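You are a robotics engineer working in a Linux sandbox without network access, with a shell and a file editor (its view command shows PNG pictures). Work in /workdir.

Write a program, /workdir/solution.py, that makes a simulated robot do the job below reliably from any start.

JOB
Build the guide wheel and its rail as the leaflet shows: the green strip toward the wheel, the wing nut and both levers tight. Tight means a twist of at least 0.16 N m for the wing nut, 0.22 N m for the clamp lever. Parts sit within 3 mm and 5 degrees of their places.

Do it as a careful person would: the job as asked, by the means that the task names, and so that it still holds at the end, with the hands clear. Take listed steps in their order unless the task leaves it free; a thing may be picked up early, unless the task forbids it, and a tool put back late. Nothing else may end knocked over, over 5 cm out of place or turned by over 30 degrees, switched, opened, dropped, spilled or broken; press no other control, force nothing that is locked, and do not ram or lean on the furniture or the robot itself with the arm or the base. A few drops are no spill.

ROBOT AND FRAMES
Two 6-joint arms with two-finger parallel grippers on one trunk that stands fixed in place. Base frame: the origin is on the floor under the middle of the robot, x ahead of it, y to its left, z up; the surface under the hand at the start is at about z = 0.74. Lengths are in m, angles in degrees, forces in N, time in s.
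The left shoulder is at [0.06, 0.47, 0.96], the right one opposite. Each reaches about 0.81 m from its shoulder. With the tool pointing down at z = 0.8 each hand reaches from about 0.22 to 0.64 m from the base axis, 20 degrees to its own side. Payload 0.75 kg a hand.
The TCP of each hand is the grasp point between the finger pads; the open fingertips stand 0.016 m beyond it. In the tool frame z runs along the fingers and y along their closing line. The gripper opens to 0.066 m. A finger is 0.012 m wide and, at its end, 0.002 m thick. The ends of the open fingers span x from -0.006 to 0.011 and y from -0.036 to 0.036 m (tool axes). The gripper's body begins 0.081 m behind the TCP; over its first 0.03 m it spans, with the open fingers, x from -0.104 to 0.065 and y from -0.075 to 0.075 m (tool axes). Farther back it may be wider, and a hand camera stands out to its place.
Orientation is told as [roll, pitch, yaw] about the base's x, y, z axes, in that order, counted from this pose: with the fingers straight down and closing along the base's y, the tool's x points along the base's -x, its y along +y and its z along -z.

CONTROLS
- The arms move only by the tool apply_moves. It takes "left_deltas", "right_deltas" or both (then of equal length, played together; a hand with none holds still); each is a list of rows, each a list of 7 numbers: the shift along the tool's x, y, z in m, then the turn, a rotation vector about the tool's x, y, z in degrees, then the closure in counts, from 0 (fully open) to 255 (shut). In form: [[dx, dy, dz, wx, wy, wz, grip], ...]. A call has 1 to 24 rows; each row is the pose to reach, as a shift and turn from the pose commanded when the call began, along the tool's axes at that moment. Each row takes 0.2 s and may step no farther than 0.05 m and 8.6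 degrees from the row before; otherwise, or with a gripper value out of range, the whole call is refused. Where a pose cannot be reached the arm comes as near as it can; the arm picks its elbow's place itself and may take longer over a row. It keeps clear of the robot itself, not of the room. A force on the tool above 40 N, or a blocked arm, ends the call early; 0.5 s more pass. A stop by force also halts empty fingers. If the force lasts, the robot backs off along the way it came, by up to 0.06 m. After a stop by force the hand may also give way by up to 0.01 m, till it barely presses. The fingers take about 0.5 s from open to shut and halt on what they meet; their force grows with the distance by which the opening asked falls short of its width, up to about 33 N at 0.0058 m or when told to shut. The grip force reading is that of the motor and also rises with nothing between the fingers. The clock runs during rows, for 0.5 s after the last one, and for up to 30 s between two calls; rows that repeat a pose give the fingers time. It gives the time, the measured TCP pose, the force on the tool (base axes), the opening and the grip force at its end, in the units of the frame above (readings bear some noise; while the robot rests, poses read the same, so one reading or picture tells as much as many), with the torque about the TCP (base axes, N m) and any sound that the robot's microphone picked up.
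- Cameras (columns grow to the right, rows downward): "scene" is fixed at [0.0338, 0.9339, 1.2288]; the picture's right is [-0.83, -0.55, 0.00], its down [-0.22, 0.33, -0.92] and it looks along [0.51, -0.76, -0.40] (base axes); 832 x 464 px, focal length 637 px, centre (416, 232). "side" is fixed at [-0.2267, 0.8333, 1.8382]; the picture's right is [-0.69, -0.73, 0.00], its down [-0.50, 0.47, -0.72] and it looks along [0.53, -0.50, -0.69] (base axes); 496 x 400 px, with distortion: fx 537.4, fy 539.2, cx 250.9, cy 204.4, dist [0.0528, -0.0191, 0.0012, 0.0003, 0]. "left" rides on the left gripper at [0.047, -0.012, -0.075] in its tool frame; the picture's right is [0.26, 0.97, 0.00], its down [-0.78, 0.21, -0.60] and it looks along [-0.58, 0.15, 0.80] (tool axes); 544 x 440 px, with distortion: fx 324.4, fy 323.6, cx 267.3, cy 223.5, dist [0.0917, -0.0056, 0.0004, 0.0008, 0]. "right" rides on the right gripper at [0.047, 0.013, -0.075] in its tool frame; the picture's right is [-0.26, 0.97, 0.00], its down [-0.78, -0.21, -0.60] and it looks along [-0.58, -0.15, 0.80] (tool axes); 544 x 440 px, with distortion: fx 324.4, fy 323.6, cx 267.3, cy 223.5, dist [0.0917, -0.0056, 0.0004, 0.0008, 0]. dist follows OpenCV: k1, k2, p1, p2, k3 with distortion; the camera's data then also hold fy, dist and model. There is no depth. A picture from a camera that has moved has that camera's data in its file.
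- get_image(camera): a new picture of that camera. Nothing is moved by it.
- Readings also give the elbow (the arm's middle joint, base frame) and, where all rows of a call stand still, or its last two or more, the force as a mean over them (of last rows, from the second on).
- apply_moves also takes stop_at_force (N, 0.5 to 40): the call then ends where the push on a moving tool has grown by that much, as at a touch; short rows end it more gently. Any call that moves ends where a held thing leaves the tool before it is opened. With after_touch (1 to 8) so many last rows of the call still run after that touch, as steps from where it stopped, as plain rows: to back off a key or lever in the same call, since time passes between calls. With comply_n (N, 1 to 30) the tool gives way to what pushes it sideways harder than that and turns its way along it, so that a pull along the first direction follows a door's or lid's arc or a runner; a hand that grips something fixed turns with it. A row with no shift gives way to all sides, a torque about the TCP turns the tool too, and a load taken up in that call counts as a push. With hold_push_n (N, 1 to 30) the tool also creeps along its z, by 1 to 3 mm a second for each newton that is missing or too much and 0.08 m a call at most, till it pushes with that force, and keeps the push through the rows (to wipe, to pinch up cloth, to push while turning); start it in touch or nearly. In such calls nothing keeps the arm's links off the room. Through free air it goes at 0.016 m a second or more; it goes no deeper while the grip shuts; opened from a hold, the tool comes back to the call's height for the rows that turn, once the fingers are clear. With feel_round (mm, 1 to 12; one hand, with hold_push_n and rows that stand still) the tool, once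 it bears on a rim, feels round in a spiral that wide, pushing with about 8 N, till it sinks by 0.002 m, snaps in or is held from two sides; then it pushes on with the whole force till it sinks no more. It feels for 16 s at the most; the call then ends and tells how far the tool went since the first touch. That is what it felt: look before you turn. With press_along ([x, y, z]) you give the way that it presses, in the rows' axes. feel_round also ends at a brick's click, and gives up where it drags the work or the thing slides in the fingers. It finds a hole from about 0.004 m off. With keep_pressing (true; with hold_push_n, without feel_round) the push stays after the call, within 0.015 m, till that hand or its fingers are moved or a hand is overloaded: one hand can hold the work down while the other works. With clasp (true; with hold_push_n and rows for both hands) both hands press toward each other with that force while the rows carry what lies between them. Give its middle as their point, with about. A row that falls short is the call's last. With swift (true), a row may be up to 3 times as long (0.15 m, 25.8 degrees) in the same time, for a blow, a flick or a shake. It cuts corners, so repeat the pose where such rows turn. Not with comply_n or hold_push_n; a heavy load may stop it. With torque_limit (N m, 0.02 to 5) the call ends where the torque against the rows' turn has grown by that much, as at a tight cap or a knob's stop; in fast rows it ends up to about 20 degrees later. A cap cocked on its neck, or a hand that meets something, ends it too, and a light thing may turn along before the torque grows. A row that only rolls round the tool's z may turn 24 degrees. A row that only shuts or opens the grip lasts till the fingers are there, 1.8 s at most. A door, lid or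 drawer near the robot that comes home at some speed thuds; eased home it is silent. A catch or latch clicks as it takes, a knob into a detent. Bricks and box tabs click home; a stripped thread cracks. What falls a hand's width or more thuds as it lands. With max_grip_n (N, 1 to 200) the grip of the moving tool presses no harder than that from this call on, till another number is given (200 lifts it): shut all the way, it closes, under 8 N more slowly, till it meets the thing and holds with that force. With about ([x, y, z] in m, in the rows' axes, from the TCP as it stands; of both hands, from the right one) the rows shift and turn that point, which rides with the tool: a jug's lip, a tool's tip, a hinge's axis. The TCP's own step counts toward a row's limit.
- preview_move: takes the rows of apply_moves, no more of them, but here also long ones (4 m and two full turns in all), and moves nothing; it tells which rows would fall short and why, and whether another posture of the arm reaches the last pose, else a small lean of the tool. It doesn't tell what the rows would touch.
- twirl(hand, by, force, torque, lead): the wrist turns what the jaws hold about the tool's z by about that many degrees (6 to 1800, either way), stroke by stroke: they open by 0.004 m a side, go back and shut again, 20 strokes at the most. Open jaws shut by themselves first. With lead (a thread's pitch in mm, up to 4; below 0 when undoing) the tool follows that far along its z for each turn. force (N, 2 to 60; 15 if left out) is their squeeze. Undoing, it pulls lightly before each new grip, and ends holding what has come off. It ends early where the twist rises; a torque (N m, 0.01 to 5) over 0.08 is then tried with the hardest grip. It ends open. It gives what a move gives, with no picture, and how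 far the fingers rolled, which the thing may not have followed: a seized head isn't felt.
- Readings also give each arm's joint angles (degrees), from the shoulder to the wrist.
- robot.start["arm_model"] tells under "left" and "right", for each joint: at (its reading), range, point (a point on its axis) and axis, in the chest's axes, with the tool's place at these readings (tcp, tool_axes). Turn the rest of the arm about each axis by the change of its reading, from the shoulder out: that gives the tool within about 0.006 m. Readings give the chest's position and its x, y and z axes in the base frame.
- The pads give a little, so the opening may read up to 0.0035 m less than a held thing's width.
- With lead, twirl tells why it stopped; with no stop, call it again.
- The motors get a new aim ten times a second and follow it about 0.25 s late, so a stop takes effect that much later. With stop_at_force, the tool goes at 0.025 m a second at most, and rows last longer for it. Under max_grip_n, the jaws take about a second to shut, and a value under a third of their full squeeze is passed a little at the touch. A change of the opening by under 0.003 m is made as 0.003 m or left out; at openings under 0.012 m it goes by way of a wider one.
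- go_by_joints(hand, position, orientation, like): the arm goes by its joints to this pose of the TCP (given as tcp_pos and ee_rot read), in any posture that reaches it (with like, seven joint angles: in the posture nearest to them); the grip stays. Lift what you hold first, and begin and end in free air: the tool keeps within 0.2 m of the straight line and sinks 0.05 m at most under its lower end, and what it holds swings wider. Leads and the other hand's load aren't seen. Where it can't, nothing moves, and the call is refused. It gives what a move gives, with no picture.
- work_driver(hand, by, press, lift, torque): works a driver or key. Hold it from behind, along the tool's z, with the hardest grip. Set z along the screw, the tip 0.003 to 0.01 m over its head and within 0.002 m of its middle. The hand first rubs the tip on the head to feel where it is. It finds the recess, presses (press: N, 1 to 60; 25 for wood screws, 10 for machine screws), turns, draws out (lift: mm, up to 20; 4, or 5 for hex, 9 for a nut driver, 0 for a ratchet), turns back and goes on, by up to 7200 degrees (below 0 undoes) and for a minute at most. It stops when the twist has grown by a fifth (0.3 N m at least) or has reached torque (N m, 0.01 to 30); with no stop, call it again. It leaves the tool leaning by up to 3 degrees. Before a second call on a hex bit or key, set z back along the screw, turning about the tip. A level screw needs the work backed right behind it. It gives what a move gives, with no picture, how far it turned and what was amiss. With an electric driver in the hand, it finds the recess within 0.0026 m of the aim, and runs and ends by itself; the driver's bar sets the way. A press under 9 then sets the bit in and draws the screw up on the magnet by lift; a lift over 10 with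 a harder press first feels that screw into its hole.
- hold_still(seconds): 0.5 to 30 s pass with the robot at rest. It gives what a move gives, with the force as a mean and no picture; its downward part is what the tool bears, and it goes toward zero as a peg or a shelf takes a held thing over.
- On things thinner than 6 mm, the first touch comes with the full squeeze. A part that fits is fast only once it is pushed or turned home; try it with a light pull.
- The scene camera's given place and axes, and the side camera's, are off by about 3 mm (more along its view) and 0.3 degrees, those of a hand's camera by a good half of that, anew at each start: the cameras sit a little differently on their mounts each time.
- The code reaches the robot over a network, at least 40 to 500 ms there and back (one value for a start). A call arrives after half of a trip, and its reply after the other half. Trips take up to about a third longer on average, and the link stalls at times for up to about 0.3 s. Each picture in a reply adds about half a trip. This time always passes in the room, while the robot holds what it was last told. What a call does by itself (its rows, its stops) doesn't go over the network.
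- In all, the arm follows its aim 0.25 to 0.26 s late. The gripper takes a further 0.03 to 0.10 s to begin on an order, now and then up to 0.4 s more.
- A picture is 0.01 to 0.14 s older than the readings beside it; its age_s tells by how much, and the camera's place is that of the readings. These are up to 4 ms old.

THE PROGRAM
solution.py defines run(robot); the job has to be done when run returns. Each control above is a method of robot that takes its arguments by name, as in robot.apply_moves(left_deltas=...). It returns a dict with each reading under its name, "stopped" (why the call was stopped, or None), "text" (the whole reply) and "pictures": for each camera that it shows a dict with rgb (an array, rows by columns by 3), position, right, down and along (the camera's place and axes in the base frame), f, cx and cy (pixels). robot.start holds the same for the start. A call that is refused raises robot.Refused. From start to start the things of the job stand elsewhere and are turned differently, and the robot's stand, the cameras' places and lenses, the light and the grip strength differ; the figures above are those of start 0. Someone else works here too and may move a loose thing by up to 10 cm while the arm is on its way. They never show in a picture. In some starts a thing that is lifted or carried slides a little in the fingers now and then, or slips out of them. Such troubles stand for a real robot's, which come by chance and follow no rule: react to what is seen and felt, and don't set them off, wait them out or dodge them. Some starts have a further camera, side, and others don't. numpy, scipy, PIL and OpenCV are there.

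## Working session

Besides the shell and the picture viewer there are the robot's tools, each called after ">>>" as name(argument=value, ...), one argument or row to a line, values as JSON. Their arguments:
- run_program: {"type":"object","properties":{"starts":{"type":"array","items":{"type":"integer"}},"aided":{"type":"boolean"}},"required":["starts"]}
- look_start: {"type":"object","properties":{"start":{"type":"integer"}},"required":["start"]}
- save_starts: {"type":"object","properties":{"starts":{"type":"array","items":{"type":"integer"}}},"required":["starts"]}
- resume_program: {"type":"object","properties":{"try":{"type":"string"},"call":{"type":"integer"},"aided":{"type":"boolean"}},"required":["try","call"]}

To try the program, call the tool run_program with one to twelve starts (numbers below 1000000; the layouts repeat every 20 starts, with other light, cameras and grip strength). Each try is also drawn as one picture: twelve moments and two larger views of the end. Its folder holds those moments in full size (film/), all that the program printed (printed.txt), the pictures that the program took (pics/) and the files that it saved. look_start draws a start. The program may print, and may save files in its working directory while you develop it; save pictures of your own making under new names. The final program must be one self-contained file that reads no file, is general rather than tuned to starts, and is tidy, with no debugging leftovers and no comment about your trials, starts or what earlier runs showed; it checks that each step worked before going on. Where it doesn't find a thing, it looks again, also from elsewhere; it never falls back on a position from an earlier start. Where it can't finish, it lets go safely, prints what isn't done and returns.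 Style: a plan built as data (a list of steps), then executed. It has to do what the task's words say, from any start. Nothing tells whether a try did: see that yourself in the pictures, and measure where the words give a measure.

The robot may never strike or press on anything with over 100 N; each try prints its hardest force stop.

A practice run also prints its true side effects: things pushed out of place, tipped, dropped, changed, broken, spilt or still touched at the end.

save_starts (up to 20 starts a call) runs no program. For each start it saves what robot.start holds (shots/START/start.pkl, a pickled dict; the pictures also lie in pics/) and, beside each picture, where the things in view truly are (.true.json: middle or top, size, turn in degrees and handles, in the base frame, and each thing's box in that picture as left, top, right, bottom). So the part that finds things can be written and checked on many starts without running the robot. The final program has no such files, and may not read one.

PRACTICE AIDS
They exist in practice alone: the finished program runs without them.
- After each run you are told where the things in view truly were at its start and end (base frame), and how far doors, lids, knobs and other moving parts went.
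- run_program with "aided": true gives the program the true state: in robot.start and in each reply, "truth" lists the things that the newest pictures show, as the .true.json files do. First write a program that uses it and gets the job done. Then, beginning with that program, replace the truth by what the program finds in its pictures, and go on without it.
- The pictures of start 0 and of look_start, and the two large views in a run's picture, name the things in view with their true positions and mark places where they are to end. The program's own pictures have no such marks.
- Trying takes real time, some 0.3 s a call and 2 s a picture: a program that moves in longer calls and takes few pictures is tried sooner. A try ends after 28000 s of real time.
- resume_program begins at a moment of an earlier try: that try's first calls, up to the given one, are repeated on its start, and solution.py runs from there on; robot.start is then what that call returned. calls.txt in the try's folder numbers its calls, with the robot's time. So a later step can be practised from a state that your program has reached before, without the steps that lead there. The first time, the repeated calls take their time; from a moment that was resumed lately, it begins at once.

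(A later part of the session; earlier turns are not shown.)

View /workdir/out/a.png

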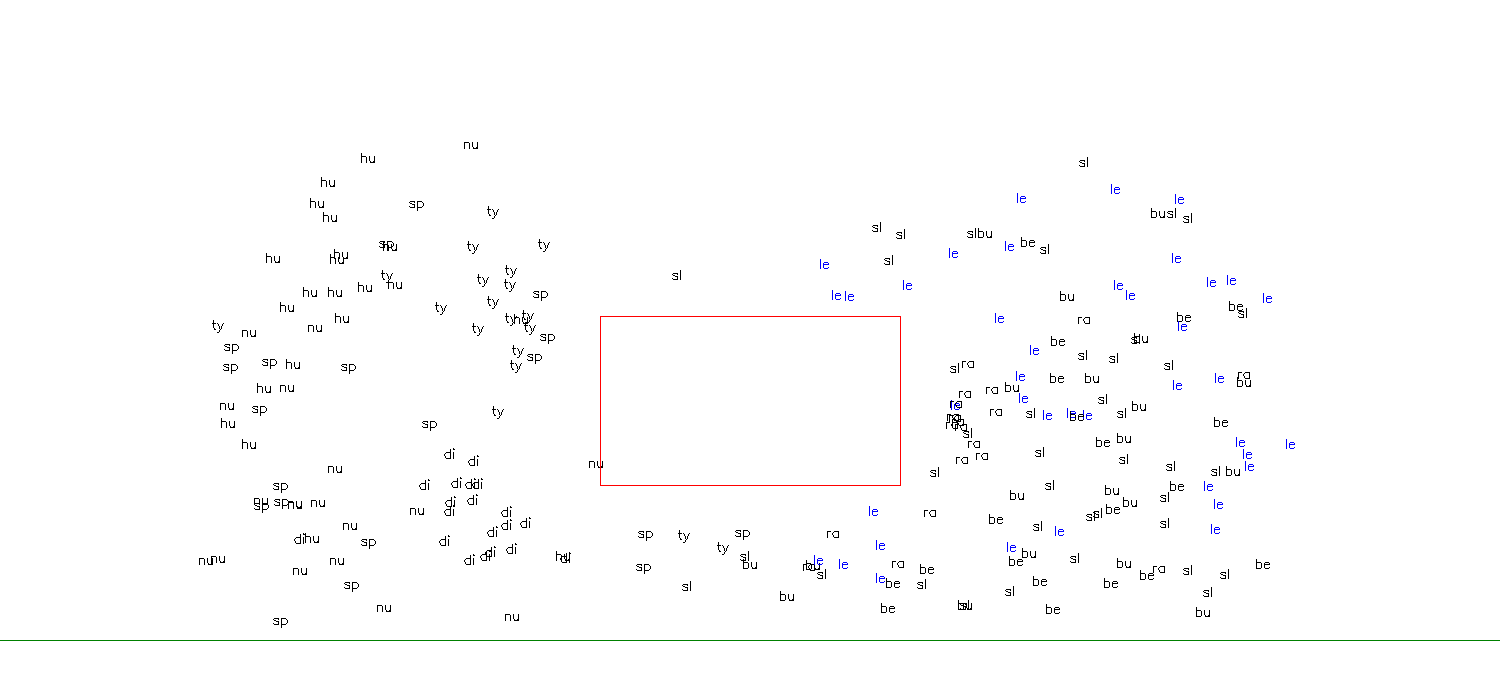

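```bash
cd /workdir; ls -la src dev; wc -l src/*.py; cat src/a_base.py src/b_arm.py
```

```text
dev:
total 276
drwxr-xr-x 3 agent agent  4096 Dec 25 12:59 .
drwxr-xr-x 9 agent agent  4096 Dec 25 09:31 ..
drwxr-xr-x 2 agent agent  4096 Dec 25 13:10 __pycache__
-rw-r--r-- 1 agent agent  1010 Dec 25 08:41 an1.py
-rw-r--r-- 1 agent agent   903 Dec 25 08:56 an2.py
-rw-r--r-- 1 agent agent  1082 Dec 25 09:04 axles.pkl
-rw-r--r-- 1 agent agent  1479 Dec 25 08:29 cam.py
-rw-r--r-- 1 agent agent  4814 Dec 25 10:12 dims.py
-rw-r--r-- 1 agent agent  1849 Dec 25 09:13 em1.py
-rw-r--r-- 1 agent agent  2617 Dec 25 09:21 em2.py
-rw-r--r-- 1 agent agent   886 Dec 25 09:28 em3.py
-rw-r--r-- 1 agent agent  2210 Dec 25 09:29 em4.py
-rw-r--r-- 1 agent agent  2756 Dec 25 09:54 fg1.py
-rw-r--r-- 1 agent agent  1271 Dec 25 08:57 fx1.py
-rw-r--r-- 1 agent agent  1696 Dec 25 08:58 fx2.py
-rw-r--r-- 1 agent agent  2598 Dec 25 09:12 fx3.py
-rw-r--r-- 1 agent agent  3161 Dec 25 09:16 fx4.py
-rw-r--r-- 1 agent agent  2995 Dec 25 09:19 fx5.py
-rw-r--r-- 1 agent agent   172 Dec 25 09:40 harness.py
-rw-r--r-- 1 agent agent   918 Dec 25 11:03 hb.py
-rw-r--r-- 1 agent agent  2271 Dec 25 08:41 kin.py
-rw-r--r-- 1 agent agent   619 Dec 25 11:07 lf.py
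-rwxr-xr-x 1 agent agent   169 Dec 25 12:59 lg
-rw-r--r-- 1 agent agent  2650 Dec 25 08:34 lib0.py
-rw-r--r-- 1 agent agent  2339 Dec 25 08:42 lib1.py
-rw-r--r-- 1 agent agent   483 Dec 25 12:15 pics.py
-rw-r--r-- 1 agent agent  1799 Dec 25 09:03 pl1.py
-rw-r--r-- 1 agent agent 35886 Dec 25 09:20 poses0.pkl
-rw-r--r-- 1 agent agent 29811 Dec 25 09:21 poses14.pkl
-rw-r--r-- 1 agent agent 29811 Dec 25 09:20 poses8.pkl
-rw-r--r-- 1 agent agent  2017 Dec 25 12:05 pt.py
-rw-r--r-- 1 agent agent   925 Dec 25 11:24 pt2.py
-rw-r--r-- 1 agent agent   898 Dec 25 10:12 pv.py
-rw-r--r-- 1 agent agent   993 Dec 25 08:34 sheet.py
-rw-r--r-- 1 agent agent  1332 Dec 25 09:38 sv1.py
-rw-r--r-- 1 agent agent   396 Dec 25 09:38 sv2.py
-rw-r--r-- 1 agent agent  1870 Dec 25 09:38 sv3.py
-rw-r--r-- 1 agent agent   826 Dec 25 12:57 t1.py
-rw-r--r-- 1 agent agent   816 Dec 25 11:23 top.py
-rw-r--r-- 1 agent agent  5195 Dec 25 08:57 vis0.py
-rw-r--r-- 1 agent agent   945 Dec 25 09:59 viz.py
-rw-r--r-- 1 agent agent  2600 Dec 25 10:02 xp.py
-rw-r--r-- 1 agent agent  3647 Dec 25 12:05 xq.py
-rw-r--r-- 1 agent agent  7066 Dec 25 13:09 xr.py

src:
total 104
drwxr-xr-x 3 agent agent  4096 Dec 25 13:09 .
drwxr-xr-x 9 agent agent  4096 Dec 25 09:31 ..
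drwxr-xr-x 2 agent agent  4096 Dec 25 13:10 __pycache__
-rw-r--r-- 1 agent agent  5719 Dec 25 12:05 a_base.py
-rw-r--r-- 1 agent agent  9508 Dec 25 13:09 b_arm.py
-rw-r--r-- 1 agent agent 11812 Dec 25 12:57 c_vision.py
-rw-r--r-- 1 agent agent  6218 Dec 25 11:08 d_calibration.py
-rw-r--r-- 1 agent agent  2292 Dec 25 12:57 e_parts.py
-rw-r--r-- 1 agent agent  4241 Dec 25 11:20 f_room.py
-rw-r--r-- 1 agent agent 10653 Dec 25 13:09 g_planner.py
-rw-r--r-- 1 agent agent  3135 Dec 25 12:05 h_cell.py
-rw-r--r-- 1 agent agent  6341 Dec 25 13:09 j_handling.py
-rw-r--r-- 1 agent agent  4686 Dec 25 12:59 k_rail.py
-rw-r--r-- 1 agent agent  7484 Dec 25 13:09 l_screws.py
  175 src/a_base.py
  208 src/b_arm.py
  205 src/c_vision.py
  130 src/d_calibration.py
   35 src/e_parts.py
   94 src/f_room.py
  202 src/g_planner.py
   69 src/h_cell.py
  143 src/j_handling.py
   98 src/k_rail.py
  142 src/l_screws.py
 1501 total
"""Builds the guide wheel and its rail with two arms, guided by the hand cameras."""
import itertools

import cv2
import numpy as np

MM = 1e-3
DEG = np.pi / 180
UP = np.array([0.0, 0.0, 1.0])
HANDS = ("left", "right")


class Trouble(Exception):
    """A step did not work out."""


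# ---------------------------------------------------------------- poses

def rx(a):
    c, s = np.cos(a), np.sin(a)
    return np.array([[1, 0, 0], [0, c, -s], [0, s, c]])


def ry(a):
    c, s = np.cos(a), np.sin(a)
    return np.array([[c, 0, s], [0, 1, 0], [-s, 0, c]])


def rz(a):
    c, s = np.cos(a), np.sin(a)
    return np.array([[c, -s, 0], [s, c, 0], [0, 0, 1]])


def rot(vector):
    return cv2.Rodrigues(np.array(vector, float))[0]


def rotvec(R):
    v = np.array([R[2, 1] - R[1, 2], R[0, 2] - R[2, 0], R[1, 0] - R[0, 1]]) / 2
    sine, cosine = np.linalg.norm(v), (np.trace(R) - 1) / 2
    if cosine < -0.9:
        return cv2.Rodrigues(np.ascontiguousarray(R))[0].ravel()
    return v * np.arctan2(sine, cosine) / max(sine, 1e-12)


def pose(p=(0, 0, 0), R=np.eye(3)):
    T = np.eye(4)
    T[:3, :3], T[:3, 3] = R, p
    return T


def inv(T):
    return pose(-T[:3, :3].T @ T[:3, 3], T[:3, :3].T)


def put(T, points):
    return np.asarray(points, float) @ T[:3, :3].T + T[:3, 3]


def moved(T, shift):
    T = np.array(T)
    T[..., :3, 3] += shift
    return T


def raised(T, height):
    return moved(T, UP * height)


def twisted(T, twist):
    """T turned about its own origin by twist[:3] and shifted by twist[3:], in base axes."""
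    return pose(T[:3, 3] + twist[3:], rot(twist[:3]) @ T[:3, :3])


def twist_to(A, B):
    return np.r_[rotvec(B[:3, :3] @ A[:3, :3].T), B[:3, 3] - A[:3, 3]]


def between(start, goal, step, count=None):
    """Poses on the straight way from start to goal: so many, or else in steps no longer than the given one."""
    twist = twist_to(start, goal)
    count = count or int(max(np.linalg.norm(twist[3:]) / step, np.linalg.norm(twist[:3]) / (6 * DEG))) + 1
    return [twisted(start, twist * (i + 1) / count) for i in range(count)]


def carried(lever):
    """Maps a twist about one point to the same twist about the point that lies lever from it."""
    M = np.eye(6)
    M[3:, :3] = np.cross(np.eye(3), lever).T
    return M


def unit(v):
    return np.asarray(v, float) / (np.linalg.norm(v, axis=-1, keepdims=True) + 1e-12)


def wrap(angle, period=2 * np.pi):
    return (angle + period / 2) % period - period / 2


def yaw_of(T):
    return np.arctan2(T[1, 0], T[0, 0])


def tilt_of(T):
    return np.arccos(np.clip(T[2, 2], -1, 1))


def spread(turn, shift):
    """Covariance of a twist from standard deviations in degrees and millimetres."""
    return np.diag(np.r_[np.ones(3) * turn * DEG, np.ones(3) * shift * MM] ** 2)


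# ---------------------------------------------------------------- arm geometry

TOOL_DOWN = np.diag([-1.0, 1.0, -1.0])
FLANGE = np.array([[0, 0, 1.0], [0, 1, 0], [-1, 0, 0]])
UPPER_ARM, FOREARM, HAND = np.array([0.05955, 0, 0.3]), 0.3, 0.1997
REACH = 0.602
JOINT_LOW = np.array([-172, -101, -80, -172, 4, -172]) * DEG
JOINT_HIGH = np.array([172, 69.8, 85, 172, 123, 172]) * DEG
JAW = 0.066
CAMERA_MOUNT = {"left": pose([0.04715, -0.01246, -0.0753], rot([-0.5447, -0.4193, 1.2642])),
                "right": pose([0.04715, 0.01246, -0.0753], rot([-0.4488, -0.5830, 1.7603]))}


def chain(shoulder, q):
    """Tool pose, joint axes and points on them."""
    R1 = rz(q[0])
    R2 = R1 @ ry(q[1])
    R3 = R2 @ ry(q[2])
    R5 = R3 @ rx(q[3]) @ ry(q[4])
    elbow = shoulder + R2 @ UPPER_ARM
    wrist = elbow + FOREARM * R3[:, 0]
    axes = np.array([UP, R1[:, 1], R1[:, 1], R3[:, 0], R5[:, 1], R5[:, 0]])
    points = np.array([shoulder, shoulder, elbow, wrist, wrist, wrist])
    return pose(wrist + HAND * R5[:, 0], R5 @ rx(q[5]) @ FLANGE), axes, points


def jacobian(axes, points, at):
    return np.vstack([axes.T, np.cross(axes, at - points).T])


def postures(shoulder, T, reach=REACH):
    """Joint angles, elbow up and wrist bent forward, for one tool pose or many; not a number if out of reach."""
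    x, y, z = np.moveaxis(T[..., :3, 3] - HAND * T[..., :3, 2] - shoulder, -1, 0)
    out, upper = np.hypot(x, y), np.linalg.norm(UPPER_ARM)
    span = np.hypot(out, z)
    span = np.where((span > 0.12) & (span < reach), span, np.nan)
    rise = np.arctan2(z, out) + np.arccos((upper ** 2 + span ** 2 - FOREARM ** 2) / (2 * upper * span))
    q0, q1 = np.arctan2(y, x), np.pi / 2 - rise - np.arctan2(UPPER_ARM[0], UPPER_ARM[2])
    dip = np.arctan2(upper * np.sin(rise) - z, out - upper * np.cos(rise))
    along = np.stack([np.cos(q0) * np.cos(dip), np.sin(q0) * np.cos(dip), -np.sin(dip)], -1)
    across = np.stack([-np.sin(q0), np.cos(q0), 0 * q0], -1)
    M = np.stack([along, across, np.cross(along, across)], -2) @ T[..., :3, :3] @ FLANGE.T
    q3, q4 = np.arctan2(M[..., 1, 0], -M[..., 2, 0]), np.arccos(np.clip(M[..., 0, 0], -1, 1))
    return np.stack([q0, q1, dip - q1, q3, q4, np.arctan2(M[..., 0, 1], M[..., 0, 2])], -1)


def weight_arms(axes, points, T):
    """Lever arms that the weights of upper arm, forearm and hand have about each joint."""
    down = np.cross(axes, UP)
    return np.c_[(down @ (points[2] - points[1])) * [1, 1, 0, 0, 0, 0],
                 (down @ (points[3] - points[2])) * [1, 1, 1, 0, 0, 0],
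                 down @ (T[:3, 3] - points[3])]


def euler(R):
    M = R @ TOOL_DOWN
    return np.array([np.arctan2(M[2, 1], M[2, 2]), -np.arcsin(np.clip(M[2, 0], -1, 1)), np.arctan2(M[1, 0], M[0, 0])])


def leaning(azimuth, lean):
    """Tool axes with the fingers closing level and pointing lean away from straight down, toward azimuth."""
    return rz(azimuth) @ ry(-lean) @ TOOL_DOWN
from a_base import *  # DEV


# ---------------------------------------------------------------- moving the arms

# Joint servos: degrees of sag per metre of lever arm, at rest, per N m of load, and their friction band.
SAG = np.array([[0, 0, 0], [-2.6, -2.3, -1.35], [0, -2.0, -0.45], [0, 0, -3.0], [0, 0, -1.05], [0, 0, 0]]) * DEG
SAG_AT_REST = np.array([0, 0.15, 0.12, 0, 0, 0]) * DEG
SOFTNESS = np.array([0.22, 0.35, 0.3, 1.4, 0.8, 1.0]) * DEG
BAND = np.array([0.1, 0.08, 0.3, 0.15, 0.22, 0.15]) * DEG
BAND_UNDER_LOAD = np.array([0, 1.27, 0.3, 0, 0, 0]) * DEG
# What is unknown about an arm: joint zeros, flex under its own weight, and how its camera sits.
UNKNOWN = np.r_[[3 * DEG] * 6, [0.6 * DEG] * 4, [0.2 * DEG] * 3, [1.7 * MM] * 3]


class Arm:
    """One arm: its readings, its calibration, and commands that allow for sag and friction."""

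    def __init__(self, rig, side):
        self.rig, self.side = rig, side
        self.sign = 1 if side == "left" else -1
        start = rig.robot.start
        self.shoulder = np.add(start["chest position"], start["arm_model"][side]["point"][1])
        self.errors = np.zeros(len(UNKNOWN))
        self.way = np.zeros(6)
        self.trim = np.zeros(3)
        self.load = 0.0
        self.closure = 0
        self.thing, self.held = None, None
        self.read(start)
        self.aim = self.q.copy()
        self.command = chain(self.shoulder, self.q)[0]

    def read(self, reply):
        """Takes the readings in; the joint angles are refined with the finer pose readings."""
        side, flip = self.side, -self.sign
        a = np.radians(reply[side + "_joint angles"])
        coarse = np.array([flip * a[0], a[1], a[3] - np.pi / 2, flip * a[4], a[5], flip * a[6]])
        roll, pitch, yaw = np.radians(reply[side + "_ee_rot"])
        told = pose(reply[side + "_tcp_pos"], rz(yaw) @ ry(pitch) @ rx(roll) @ TOOL_DOWN)
        T, axes, points = chain(self.shoulder, coarse)
        weight = np.r_[[1 / 8e-4] * 3, [1e4] * 6, [1 / 6e-4] * 6]
        elbow = jacobian(axes, points, points[2])[3:] * [1, 1, 0, 0, 0, 0]
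        A = np.vstack([jacobian(axes, points, T[:3, 3]), elbow, np.eye(6)])
        b = np.r_[twist_to(T, told), reply[side + "_elbow"] - points[2], np.zeros(6)]
        self.q = coarse + np.linalg.lstsq(A * weight[:, None], b * weight, rcond=None)[0]
        self.opening = reply[side + "_grip_width"]
        self.force, self.torque = np.array(reply[side + "_force"]), np.array(reply[side + "_torque"])

    def error_terms(self, q):
        """Maps the first ten unknowns to joint errors."""
        T, axes, points = chain(self.shoulder, q)
        arms = weight_arms(axes, points, T).sum(1)
        return np.c_[np.eye(6), np.diag(arms)[:, 1:5]]

    def true_joints(self, q):
        return q + self.error_terms(q) @ self.errors[:10]

    def tool_at(self, q):
        return chain(self.shoulder, self.true_joints(q))[0]

    @property
    def tool(self):
        return self.tool_at(self.q)

    @property
    def mount(self):
        return twisted(CAMERA_MOUNT[self.side], self.errors[10:])

    def camera_at(self, q):
        """Camera pose at joint readings q, and how it changes with the unknowns."""
        T, axes, points = chain(self.shoulder, self.true_joints(q))
        camera = T @ self.mount
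        by_joints = jacobian(axes, points, camera[:3, 3])
        return camera, np.c_[by_joints @ self.error_terms(q), np.kron(np.eye(2), T[:3, :3])], by_joints

    def joints_for(self, T):
        q = postures(self.shoulder, T, REACH + 3 * MM)
        if np.isfinite(q).all():
            q = q - self.error_terms(q) @ self.errors[:10]
            if np.maximum(q - JOINT_HIGH, JOINT_LOW - q).max() < 1.5 * DEG:
                return np.minimum(q, JOINT_HIGH)
        raise Trouble(f"the {self.side} arm cannot reach a pose")

    def lead(self, q, way):
        """The pose to command so that joints that travel the given way come to rest at q."""
        T, axes, points = chain(self.shoulder, q)
        arms = weight_arms(axes, points, T)
        borne = self.load * jacobian(axes, points, T[:3, 3])[5]
        band = BAND + BAND_UNDER_LOAD * np.abs(arms.sum(1))
        return q + (SAG * arms).sum(1) + SAG_AT_REST + SOFTNESS * borne + band * way

    def go(self, q):
        """Goes by the joints, through free air."""
        self.way, self.trim = np.sign(q - self.q), np.zeros(3)
        c = self.lead(q, self.way)
        T, flip = chain(self.shoulder, c)[0], -self.sign
        like = np.degrees([flip * c[0], c[1], 0, c[2] + np.pi / 2, flip * c[3], c[4], flip * c[5]])
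        self.rig.move([self], "go_by_joints", hand=self.side, position=T[:3, 3].tolist(),
                      orientation=np.degrees(euler(T[:3, :3])).tolist(), like=like.tolist())
        self.aim, self.command = q.copy(), T

    def line(self, goal, step=20 * MM, count=None):
        """Poses on the straight way from the last aim to goal."""
        return between(self.tool_at(self.aim), goal, step, count)

    def commands(self, poses):
        """What to command for the tool to pass through poses."""
        path = [self.joints_for(T) for T in poses]
        out, last = [], self.q if len(path) == 1 else self.aim
        for q in path:
            travel = q - last
            self.way = np.where(np.abs(travel) > 0.02 * DEG, np.sign(travel), self.way)
            out.append(moved(chain(self.shoulder, self.lead(q, self.way))[0], self.trim))
            last = q
        self.aim = path[-1].copy()
        return out

    def rows(self, commands):
        base, self.command = inv(self.command), commands[-1]
        steps = [base @ T for T in commands]
        return [[*T[:3, 3].tolist(), *np.degrees(rotvec(T[:3, :3])).tolist(), self.closure] for T in steps]

    def play(self, poses, **options):
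        return self.rig.play({self: poses}, **options)

    def slide(self, goal, step=20 * MM, **options):
        return self.play(self.line(goal, step), **options)

    def send(self, rows, **options):
        return self.rig.move([self], "apply_moves", **{self.side + "_deltas": rows}, **options)

    def halted(self):
        """After a stop the command is taken to be where the arm has got to."""
        self.aim = self.q.copy()
        self.command = moved(chain(self.shoulder, self.lead(self.q, self.way))[0], self.trim)

    def roll(self, angle, step=22 * DEG, **options):
        """Turns the last joint alone."""
        count = int(abs(angle) / step) + 1
        for first in range(0, count, 24):
            turns = np.arange(1, min(24, count - first) + 1) * angle / count
            self.command = self.command @ pose(R=rz(turns[-1]))
            self.aim[5] += turns[-1]
            if self.send([[0, 0, 0, 0, 0, float(turn / DEG), self.closure] for turn in turns], **options):
                return True
        return False

    def push(self, point, direction):
        """The force with which a point of the tool presses along a direction, judged by how far it trails its aim."""
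        T, axes, points = chain(self.shoulder, self.q)
        levers = direction @ jacobian(axes, points, put(T, point))[3:]
        return levers @ (self.aim - self.q) / (levers ** 2 @ SOFTNESS)

    def allow_for(self, goal, point):
        """Allows from now on for what a point of the tool has missed its goal by."""
        self.trim = self.trim + 0.7 * np.clip(put(goal, point) - put(self.tool, point), -5 * MM, 5 * MM)

    def creep(self, goal, point, step=4 * MM):
        self.slide(goal, step)
        self.allow_for(goal, point)

    def feel_round(self):
        """Presses down lightly and seeks the hole under a held part."""
        self.rig.call("apply_moves", **{self.side + "_deltas": self.rows([self.command] * 3)}, hold_push_n=3,
                      feel_round=4, press_along=(-self.command[2, :3]).tolist())
        self.go(self.q)

    def jaws(self, opening):
        self.closure = int(round(255 * np.clip(1 - opening / JAW, 0, 1)))
        self.send(self.rows([self.command] * 3))


class Rig:
    """The robot's controls, with both arms kept up to date."""

    def __init__(self, robot):
        self.robot = robot
        self.arms = {side: Arm(self, side) for side in HANDS}

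    def call(self, control, **arguments):
        try:
            reply = getattr(self.robot, control)(**arguments)
        except self.robot.Refused as refusal:
            raise Trouble(f"{control} was refused: {refusal}") from None
        if "left_tcp_pos" in reply:
            for arm in self.arms.values():
                arm.read(reply)
        return reply

    def move(self, arms, control, **arguments):
        """Calls a control that moves arms, and tells whether it ended at a limit that it was given."""
        stopped = self.call(control, **arguments)["stopped"]
        if stopped:
            for arm in arms:
                arm.halted()
            if not {"stop_at_force", "torque_limit"} & set(arguments):
                raise Trouble(f"a move was stopped: {stopped}")
        return bool(stopped)

    def play(self, paths, **options):
        """Takes the tools of one or both arms through equally many poses."""
        commands = {arm: arm.commands(path) for arm, path in paths.items()}
        for i in range(0, max(map(len, paths.values())), 24):
            rows = {arm.side + "_deltas": arm.rows(poses[i:i + 24]) for arm, poses in commands.items()}
            if self.move(paths, "apply_moves", **rows, **options):
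                return True
        return False
```

```bash
cd /workdir; cat src/c_vision.py src/d_calibration.py src/e_parts.py
```

```text
from b_arm import *  # DEV


# ---------------------------------------------------------------- pictures and edge models

# Points of one finger in tool axes, y counted from its inner face: tip corners, inner edge, outer edge.
FINGER = np.array([[8.8, 0, 15.9], [-1.0, -0.2, 15.6], [-24.3, 6.2, -50], [8.8, 1.5, 15.9], [17.8, 22.4, -30]]) * MM
RED, DARK, ANY = (1, 0, 0), (-0.4, -0.4, -0.4), (0, 0, 0)
KNUCKLE = np.array([[19, 60, -60], [-28, 60, -60], [-28, 7, -60], [25, 28, -42]]) * MM


class Shot:
    """A picture with its camera's pose and lens, and the pixels that the fingers hide."""

    def __init__(self, picture, camera=None):
        self.rgb = np.ascontiguousarray(picture["rgb"])
        self.image = cv2.GaussianBlur(self.rgb.astype(np.float32), (0, 0), 0.7)
        self.hidden = np.zeros(self.rgb.shape[:2], np.uint8)
        self.focal = np.array([picture["f"], picture.get("fy", picture["f"])], float)
        self.centre = np.array([picture["cx"], picture["cy"]], float)
        self.lens = np.array(picture.get("dist", np.zeros(5)), float)
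        if camera is None:
            u, _, v = np.linalg.svd(np.array([picture["right"], picture["down"], picture["along"]], float).T)
            camera = pose(picture["position"], u @ v)
        self.camera = camera

    def project(self, points):
        """Pixels of points; those behind the camera or far aside land outside the picture."""
        local = put(inv(self.camera), points)
        xy = local[..., :2] / np.maximum(local[..., 2:], 1e-4)
        xy /= np.maximum(np.linalg.norm(xy, axis=-1, keepdims=True) / 2.5, 1)
        x, y, r = xy[..., 0], xy[..., 1], (xy ** 2).sum(-1)
        k1, k2, p1, p2, k3 = self.lens
        bent = np.stack([2 * p1 * x * y + p2 * (r + 2 * x * x), p1 * (r + 2 * y * y) + 2 * p2 * x * y], -1)
        return (xy * (1 + r * (k1 + r * (k2 + r * k3)))[..., None] + bent) * self.focal + self.centre

    def hide_fingers(self, tool, opening):
        for side in (1, -1):
            corners = (np.vstack([FINGER, KNUCKLE]) + [0, opening / 2, 0]) * [1, side, 1]
            steps = np.linspace(0, 1, 12)[:, None, None, None]
            pixels = self.project(put(tool, corners * steps + corners[:, None] * (1 - steps)))
            cv2.fillConvexPoly(self.hidden, cv2.convexHull(pixels.reshape(-1, 2).round().astype(np.int32)), 1)
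        self.hidden = cv2.dilate(self.hidden, np.ones((7, 7), np.uint8))

    def colours(self, pixels):
        """Colours at a two-dimensional array of pixels, and which of them are in view."""
        u, v = pixels[..., 0].astype(np.float32), pixels[..., 1].astype(np.float32)
        return (cv2.remap(self.image, u, v, cv2.INTER_LINEAR, borderMode=cv2.BORDER_REPLICATE),
                cv2.remap(self.hidden, u, v, cv2.INTER_NEAREST, borderValue=1) == 0)

    def edges_near(self, pixels, normals, keys, sigma):
        """Offsets along the normals to the places where the key colours fall off, and how clear they are."""
        span = np.ceil(3 * sigma.max()) + 2
        steps = np.arange(-span, span + 0.1, 0.5)
        lines = pixels[:, None] + steps[:, None] * normals[:, None]
        aside = 1.5 * normals[:, None, ::-1] * [1, -1]
        colour, seen = self.colours(lines)
        colour = (colour + self.colours(lines + aside)[0] + self.colours(lines - aside)[0]) / 3
        change, steps = colour[:, :-2] - colour[:, 2:], steps[2:-2]
        fall = np.where(keys.any(1)[:, None], np.einsum("nlc,nc->nl", change, keys), np.linalg.norm(change, axis=-1) - 1)
        before, here, after = fall[:, :-2], fall[:, 1:-1], fall[:, 2:]
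        peak = (here >= before) & (here > after) & (here > 1.5) & seen[:, 1:-3] & seen[:, 3:-1]
        merit = peak * here * np.exp(-0.5 * (steps / (1.5 * sigma[:, None])) ** 2)
        best = np.arange(len(pixels)), merit.argmax(1)
        a, b, c = before[best], here[best], after[best]
        offset = steps[best[1]] + 0.25 * (a - c) / np.minimum(a - 2 * b + c, -1e-6)
        found = merit[best] > 0
        return np.where(found, offset, 0), found * np.minimum(b / 8, 1)


def circle(radius, corners=72):
    a = np.arange(corners) * 2 * np.pi / corners
    return radius * np.c_[np.cos(a), np.sin(a)]


def rectangle(x0, x1, y0, y1):
    return np.array([[x0, y0], [x1, y0], [x1, y1], [x0, y1]], float)


class Prism:
    """A convex outline (mm, anticlockwise) drawn out along z, perhaps with bevelled rims and a bore.

    lines maps the names of the edges worth matching to colour weights that make the prism the brighter side, or to ANY.
    """

    def __init__(self, corners, low, high, lines=None, bore=0, bevel=0, crease=90, at=np.eye(4)):
        self.corners = np.array(corners, float) * MM
        self.low, self.high, self.bore, self.bevel = low * MM, high * MM, bore * MM, bevel * MM
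        self.keys = {name: key for names, key in (lines or {}).items() for name in names.split()}
        self.crease, self.at = crease * DEG, at
        sides = np.roll(self.corners, -1, 0) - self.corners
        self.outward = unit(sides)[:, ::-1] * [1, -1]
        self.ends = np.r_[0, np.cumsum(np.linalg.norm(sides, axis=1))]
        skin = self.skin(2 * MM)
        self.centre, self.half = (skin.max(0) + skin.min(0)) / 2, (skin.max(0) - skin.min(0)) / 2 + 2 * MM

    def distance(self, points):
        """How far points lie outside the prism; below zero inside it."""
        points = put(inv(self.at), points)
        aside = (points[:, :2] @ self.outward.T - (self.outward * self.corners).sum(1)).max(1)
        if self.bore:
            aside = np.maximum(aside, self.bore - np.hypot(points[:, 0], points[:, 1]))
        beyond = np.maximum(points[:, 2] - self.high, self.low - points[:, 2])
        return np.hypot(np.maximum(aside, 0), np.maximum(beyond, 0)) + np.minimum(np.maximum(aside, beyond), 0)

    def skin(self, spacing):
        """Points on the upper and lower outline."""
        base = self.contour(spacing)[0]
        return put(self.at, np.vstack([np.c_[base, np.full(len(base), z)] for z in (self.low, self.high)]))

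    def hides(self, points, eye):
        """Which points are hidden from the eye by this prism."""
        points, eye = put(inv(self.at), points), put(inv(self.at), eye)
        rays = eye - points
        normals = np.vstack([np.c_[self.outward, np.zeros(len(self.outward))], UP, -UP])
        room = np.r_[(self.outward * self.corners).sum(1), self.high, -self.low] - 0.2 * MM - points @ normals.T
        rate = rays @ normals.T + 1e-12
        enter = np.where(rate < 0, room / rate, 0).max(1)
        leave = np.where(rate > 0, room / rate, 1).min(1)
        radii = [np.linalg.norm((points + t[:, None] * rays)[:, :2], axis=1) for t in (enter, leave)]
        return (enter < leave) & (np.maximum(*radii) > self.bore)

    def contour(self, spacing):
        """Evenly spaced points round the outline, and the outward normals there."""
        count = max(int(self.ends[-1] / spacing), 24)
        way = (np.arange(count) + 0.5) * self.ends[-1] / count
        closed = np.vstack([self.corners, self.corners[:1]])
        points = np.stack([np.interp(way, self.ends, column) for column in closed.T], 1)
        return points, self.outward[np.searchsorted(self.ends, way) - 1]

    def edges(self, eye, spacing):
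        """Rows of point, direction (with the prism on its left) and colour key, for the edges that face the eye."""
        eye = put(inv(self.at), eye)
        ring = circle(1, max(int(2 * np.pi * self.bore / spacing), 20))
        contours = [(*self.contour(spacing), ("rim", "crease", "foot")), (self.bore * ring, -ring, ("bore", "bore", ""))]
        found = []
        for (base, outward, names), (cap, up) in itertools.product(contours, ((self.high, 1), (self.low, -1))):
            facing, above = ((eye[:2] - base) * outward).sum(1), up * (eye[2] - cap)
            view, along = np.arctan2(facing, above), up * np.c_[-outward[:, 1], outward[:, 0], 0 * facing]
            kinds = ((view + np.pi / 2, (above > 0) & (facing < 0), along),
                     (0 * view + self.crease, (above > 0) & (facing > 0), along),
                     (view - np.pi / 2, (above < 0) & (facing > 0), -along))
            for name, (slope, shown, directions) in zip(names, kinds):
                inset = self.bevel * (np.c_[np.sin(slope), np.cos(slope)] - 1)
                points = np.c_[base + inset[:, :1] * outward, cap + up * inset[:, 1]]
                found.append((name, points[shown], directions[shown]))
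        front = 1 * (((eye[:2] - self.corners) * self.outward).sum(1) > 0)
        count = max(int((self.high - self.low) / spacing), 3)
        heights = np.linspace(self.low + self.bevel, self.high - self.bevel, 2 * count + 1)[1::2]
        changes = np.roll(front, 1) - front
        for i in np.flatnonzero(changes):
            points = np.c_[np.tile(self.corners[i], (count, 1)), heights]
            found.append(("sides", points, np.tile(changes[i] * UP, (count, 1))))
        return np.vstack([np.zeros((0, 9))] + [
            np.c_[put(self.at, points), directions @ self.at[:3, :3].T, np.tile(self.keys[name], (len(points), 1))]
            for name, points, directions in found if name in self.keys])


def outline(shape, T, eye, others=()):
    """Edge points, directions and key colours of a shape at pose T, without what it or other things hide."""
    local = put(inv(T), eye)
    found = []
    for prism in shape:
        rows = prism.edges(local, 0.015 * np.linalg.norm(local))
        for other in shape:
            if other is not prism:
                rows = rows[~other.hides(rows[:, :3], local)]
        found.append(rows)
    rows = np.vstack(found)
    rows = np.c_[put(T, rows[:, :3]), rows[:, 3:6] @ T[:3, :3].T, rows[:, 6:]]
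    for other_shape, place in others:
        for prism in other_shape:
            rows = rows[~prism.hides(put(inv(place), rows[:, :3]), put(inv(place), eye))]
    return rows[:, :3], rows[:, 3:6], rows[:, 6:]


def match(shot, points, directions, keys, sigma):
    """For the model points in view: which they are, pixels per metre across the edge, offsets and weights."""
    pixels = shot.project(points)
    seen = np.flatnonzero(shot.colours(pixels[None])[1][0]) if len(points) else []
    if len(seen) == 0:
        return np.zeros(0, int), np.zeros((0, 3)), np.zeros(0), np.zeros(0)
    pixels = pixels[seen]
    slopes = (shot.project(points[seen, None] + 1e-5 * np.eye(3)) - pixels[:, None]) / 1e-5
    normals = unit(np.einsum("nk,nkp->np", directions[seen], slopes))[:, ::-1] * [-1, 1]
    offset, clear = shot.edges_near(pixels, normals, keys[seen], np.full(len(seen), float(sigma)))
    return seen, np.einsum("np,nkp->nk", normals, slopes), offset, clear / (1 + (offset / sigma) ** 2) ** 2


class Fit:
    """The pose of a shape that matches a picture best, given a guess and its covariance."""

    def __init__(self, shot, shape, guess, covariance, search, others=(), start=None):
        self.pose, prior = guess if start is None else start, np.linalg.inv(covariance)
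        for sigma in np.r_[np.geomspace(max(search, 1), 1, 2 + int(2.5 * np.log(max(search, 1)))), 0.8]:
            points, directions, keys = outline(shape, self.pose, shot.camera[:3, 3], others)
            seen, slopes, offset, weight = match(shot, points, directions, keys, sigma)
            J = np.c_[np.cross(points[seen] - self.pose[:3, 3], slopes), slopes]
            weighted = J.T * weight / max(sigma, 1) ** 2
            self.information = weighted @ J
            self.covariance = np.linalg.inv(self.information + prior)
            step = self.covariance @ (weighted @ offset + prior @ twist_to(self.pose, guess))
            self.pose = twisted(self.pose, step)
        self.count, self.support = len(seen), weight.sum()
        self.score = self.support / max(self.count, 12)
from c_vision import *  # DEV


# ---------------------------------------------------------------- calibration on the base plate

BENCH = 0.74
# The plate's frame stands on the bench under the axle, with x toward the studs.
PLATE = [Prism(rectangle(-34.5, 134.3, -149.4, 149.4), 0, 10, {"rim crease": RED}, bevel=1.5)]


class FingerEdges:
    """The edges of both open fingers, in the tool's frame."""

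    def edges(self, eye, spacing):
        found = []
        for side in (1, -1):
            a, b, inner, c, outer = (FINGER + [0, JAW / 2, 0]) * [1, side, 1]
            for start, end, count in ((a, b, 6), (b, inner, 20), ((c + outer) / 2, c, 12)):
                points = start + np.outer((np.arange(count) + 0.5) / count, end - start)
                found.append(np.c_[points, np.tile([*side * unit(end - start), *DARK], (count, 1))])
        return np.vstack(found)


def overhead(shot, xs, ys, z):
    """The picture laid on a level plane: colours, and what is in view, by x and y."""
    grid = np.stack([*np.meshgrid(xs, ys, indexing="ij"), np.full((len(xs), len(ys)), z)], -1)
    return shot.colours(shot.project(grid))


def bench_coloured(colour):
    red, green, blue = np.moveaxis(colour, -1, 0)
    return (red < 0.86 * green) & (blue > 0.82 * green) & (blue < 1.2 * green)


def pale_patch(shot, inside, around, near=None):
    """Merit and rough pose of a pale rectangle with bench round it; both are given as x0, x1, y0, y1 in mm."""
    xs, ys = np.arange(0.1, 1.1, 0.004), np.arange(-0.6, 0.6, 0.004)
    colour, seen = overhead(shot, xs, ys, BENCH + 10 * MM)
    pale = (colour[..., 0] > 0.87 * colour[..., 1]) & (colour[..., 2] > 0.7 * colour[..., 1]) & (colour.sum(-1) > 200)
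    evidence = ((1.0 * pale - bench_coloured(colour)) * seen).astype(np.float32)
    cells = np.stack([*np.mgrid[-66:67, -66:67], np.zeros((133, 133))], -1) * 4
    best = (-np.inf, np.eye(4))
    for yaw in np.arange(-30, 31, 3) * DEG:
        x, y, _ = np.moveaxis(cells @ rz(yaw), -1, 0)
        core, whole = [(x > x0) & (x < x1) & (y > y0) & (y < y1) for x0, x1, y0, y1 in (inside, around)]
        weights = (core / core.sum() - (whole & ~core) / (whole & ~core).sum()) / 2
        merit = cv2.filter2D(evidence, -1, weights.astype(np.float32), borderType=cv2.BORDER_CONSTANT)
        if near is not None:
            merit *= np.hypot(xs[:, None] - near[0], ys - near[1]) < near[2]
        i, j = np.unravel_index(merit.argmax(), merit.shape)
        if merit[i, j] > best[0]:
            best = merit[i, j], pose([xs[i], ys[j], BENCH], rz(yaw))
    return best


def plate_guess(shot, near=None):
    return pale_patch(shot, (-35, 135, -150, 150), (-59, 159, -174, 174), near)


def leaflet_guess(shot, plate):
    """Merit and pose of the middle of the leaflet's lower edge."""
    return pale_patch(shot, (0, 20, -210, 210), (-24, 20, -250, 250), (*put(plate, [0.27, 0, 0])[:2], 0.18))


class Calibration:
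    """Estimates the errors of both arms and the plate's pose together, from all sightings."""

    def __init__(self, arms, plate):
        self.arms, self.first_guess = arms, plate
        size = len(UNKNOWN)
        self.slots = {side: slice(i * size, (i + 1) * size) for i, side in enumerate(HANDS)}
        self.prior = np.r_[UNKNOWN, UNKNOWN, 10 * DEG, 0.05, 0.05, 0.01]
        self.values = np.zeros(len(self.prior))
        self.covariance = np.diag(self.prior ** 2)
        self.sightings = []

    @property
    def plate(self):
        return twisted(self.first_guess, np.r_[0, 0, self.values[-4:]])

    def view(self, arm, q):
        """The camera's pose, the thing that it is checked on, and how their mismatch varies with the unknowns."""
        J = np.zeros((6, len(self.values)))
        if q is None:
            J[:, self.slots[arm.side]][:, 10:] = carried(-arm.mount[:3, 3])
            return arm.mount, np.eye(4), J, spread(0.05, 0.15)
        camera, by_errors, by_joints = arm.camera_at(q)
        across = carried(self.plate[:3, 3] - camera[:3, 3])
        J[:, self.slots[arm.side]], J[2:, -4:] = across @ by_errors, -np.eye(4)
        scatter = by_joints @ by_joints.T * (0.03 * DEG) ** 2 + spread(0.03, 0.1)
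        return camera, self.plate, J, across @ scatter @ across.T

    def doubt(self, arm, q):
        """Covariance of the plate's pose as the camera would see it."""
        _, _, J, scatter = self.view(arm, q)
        return J @ self.covariance @ J.T + scatter

    def add(self, arm, q, camera, fit):
        """Takes in a sighting of the plate at joint readings q, or of the fingers if q is None."""
        noise = np.linalg.inv(fit.information + np.linalg.inv(spread(20, 100)))
        self.sightings.append((arm, q, inv(camera) @ fit.pose, noise))
        for turn in range(5):
            H, b = np.diag(self.prior ** -2), -self.values / self.prior ** 2
            for arm, q, relative, noise in self.sightings:
                camera, thing, J, scatter = self.view(arm, q)
                miss, weight = twist_to(thing, camera @ relative), np.linalg.inv(noise + scatter)
                if turn > 1:
                    weight /= 1 + miss @ weight @ miss / 20
                H, b = H + J.T @ weight @ J, b - J.T @ weight @ miss
            self.covariance = np.linalg.inv(H)
            self.values = self.values + self.covariance @ b
            for side, slot in self.slots.items():
                self.arms[side].errors = self.values[slot]

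    def check_fingers(self, arm, picture):
        shot = Shot(picture, arm.mount)
        fit = Fit(shot, [FingerEdges()], np.eye(4), self.doubt(arm, None), 12)
        if fit.score > 0.5:
            self.add(arm, None, shot.camera, fit)
        return fit

    def check_plate(self, arm, shot, others=()):
        doubt = self.doubt(arm, arm.q)
        fit = Fit(shot, PLATE, self.plate, doubt, np.clip(1500 * np.sqrt(np.trace(doubt[3:, 3:])), 3, 16), others)
        if fit.score < 0.7:
            again = Fit(shot, PLATE, self.plate, doubt, 12, others, plate_guess(shot, (*self.plate[:2, 3], 0.1))[1])
            fit = again if again.support > fit.support else fit
        if fit.score > 0.65 and fit.count > 40:
            self.add(arm, arm.q.copy(), shot.camera, fit)
        return fit
from d_calibration import *  # DEV


# ---------------------------------------------------------------- the parts

FACE, SILHOUETTE = "rim crease bore", "rim foot sides"
SCARLET, BLUE = (0.8, -0.8, 0), (0, -1.1, 0.85)
WING = [[10, 4.4], [23.6, 10.4], [23.6, 22.8], [21.1, 24.8], [4, 16.9]]
HOLE = 0.115

# Each frame stands in the middle of the part's underside, as it is fitted.
SHAPES = {
    "bush": [Prism(circle(15.85), 0, 14.2, {"crease bore": RED, "rim": (0.6, 0, -0.6), "foot sides": (0, 0, -1)}, 6.45, 1)],
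    "disc": [Prism(circle(79.8), 0, 3.5, {"rim crease": RED}, 6.3, 0.5),
             Prism(circle(33.8), 3.5, 6, None, 6.3),
             Prism(circle(15), 6, 50, {"crease bore": RED}, 6.3, 0.7)],
    "tyre": [Prism(circle(53.8), 0, 35.8, {SILHOUETTE: (0.7, 0, -0.7), "bore": RED}, 35.4, 3.6, 57)],
    "hub": [Prism(circle(35.2), 0, 20, {"foot sides": RED}, 16.4, 1),
            Prism(circle(44.2), 20, 24, {"rim crease": RED}, 16.4, 0.7),
            Prism(circle(25.9), 24, 37.2, {FACE: RED}, 16.4, 0.7)],
    "bearing": [Prism(circle(15.7), 0, 15.9, {FACE: RED}, 6.4, 0.8),
                Prism(circle(13.4), 16.1, 16.2, {FACE: (-1, 0, 0)}, 8.9)],
    "spacer": [Prism(circle(11.9), 0, 11.9, {"crease bore": (1.5, 0, 0), SILHOUETTE: (0, -0.6, -0.6)}, 6.3, 0.7)],
    "nut": [Prism(circle(12), 0, 15.4, {SILHOUETTE: SCARLET, "crease bore": RED}, 4.1, 0.7),
            *[Prism(WING, -3, 3, {SILHOUETTE: SCARLET}, 0, 1, at=pose(R=rz(a) @ rx(np.pi / 2))) for a in (0, np.pi)]],
    "sleeve": [Prism(circle(16.35), 0, 42, {"crease bore": RED, SILHOUETTE: ANY}, 4.6, 0.8)],
    "rail": [Prism(rectangle(-149.8, 149.8, -13.2, 12.8), 0, 15.8, {"rim crease": RED}, 0, 0.7),
             Prism([[-149.8, 12.8], [149.8, 12.8], [134.3, 21.8], [-134.3, 21.8]], 0, 15.4, {SILHOUETTE: (0, 0.8, -1)}),
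             *[Prism(circle(5.6), 15.7, 15.8, {"bore": RED}, 4.6, at=pose([x, 0, 0])) for x in (HOLE, -HOLE)]],
    "lever": [Prism(circle(15.8), 0, 16, {SILHOUETTE: BLUE}, 4.2, 1),
              Prism(circle(14), 16, 42.9, {SILHOUETTE: BLUE}, 0, 4.5),
              Prism([[6, -9.1], [61.3, -5.6], [61.3, 5.6], [6, 9.1]], 34.1, 42.9, {SILHOUETTE: BLUE}, 0, 1.5)],
}
# How a lever lies on its side, with the handle along x.
LYING = pose([0, 0, 0.0175], rx(95 * DEG) @ rz(-7 * DEG))
```

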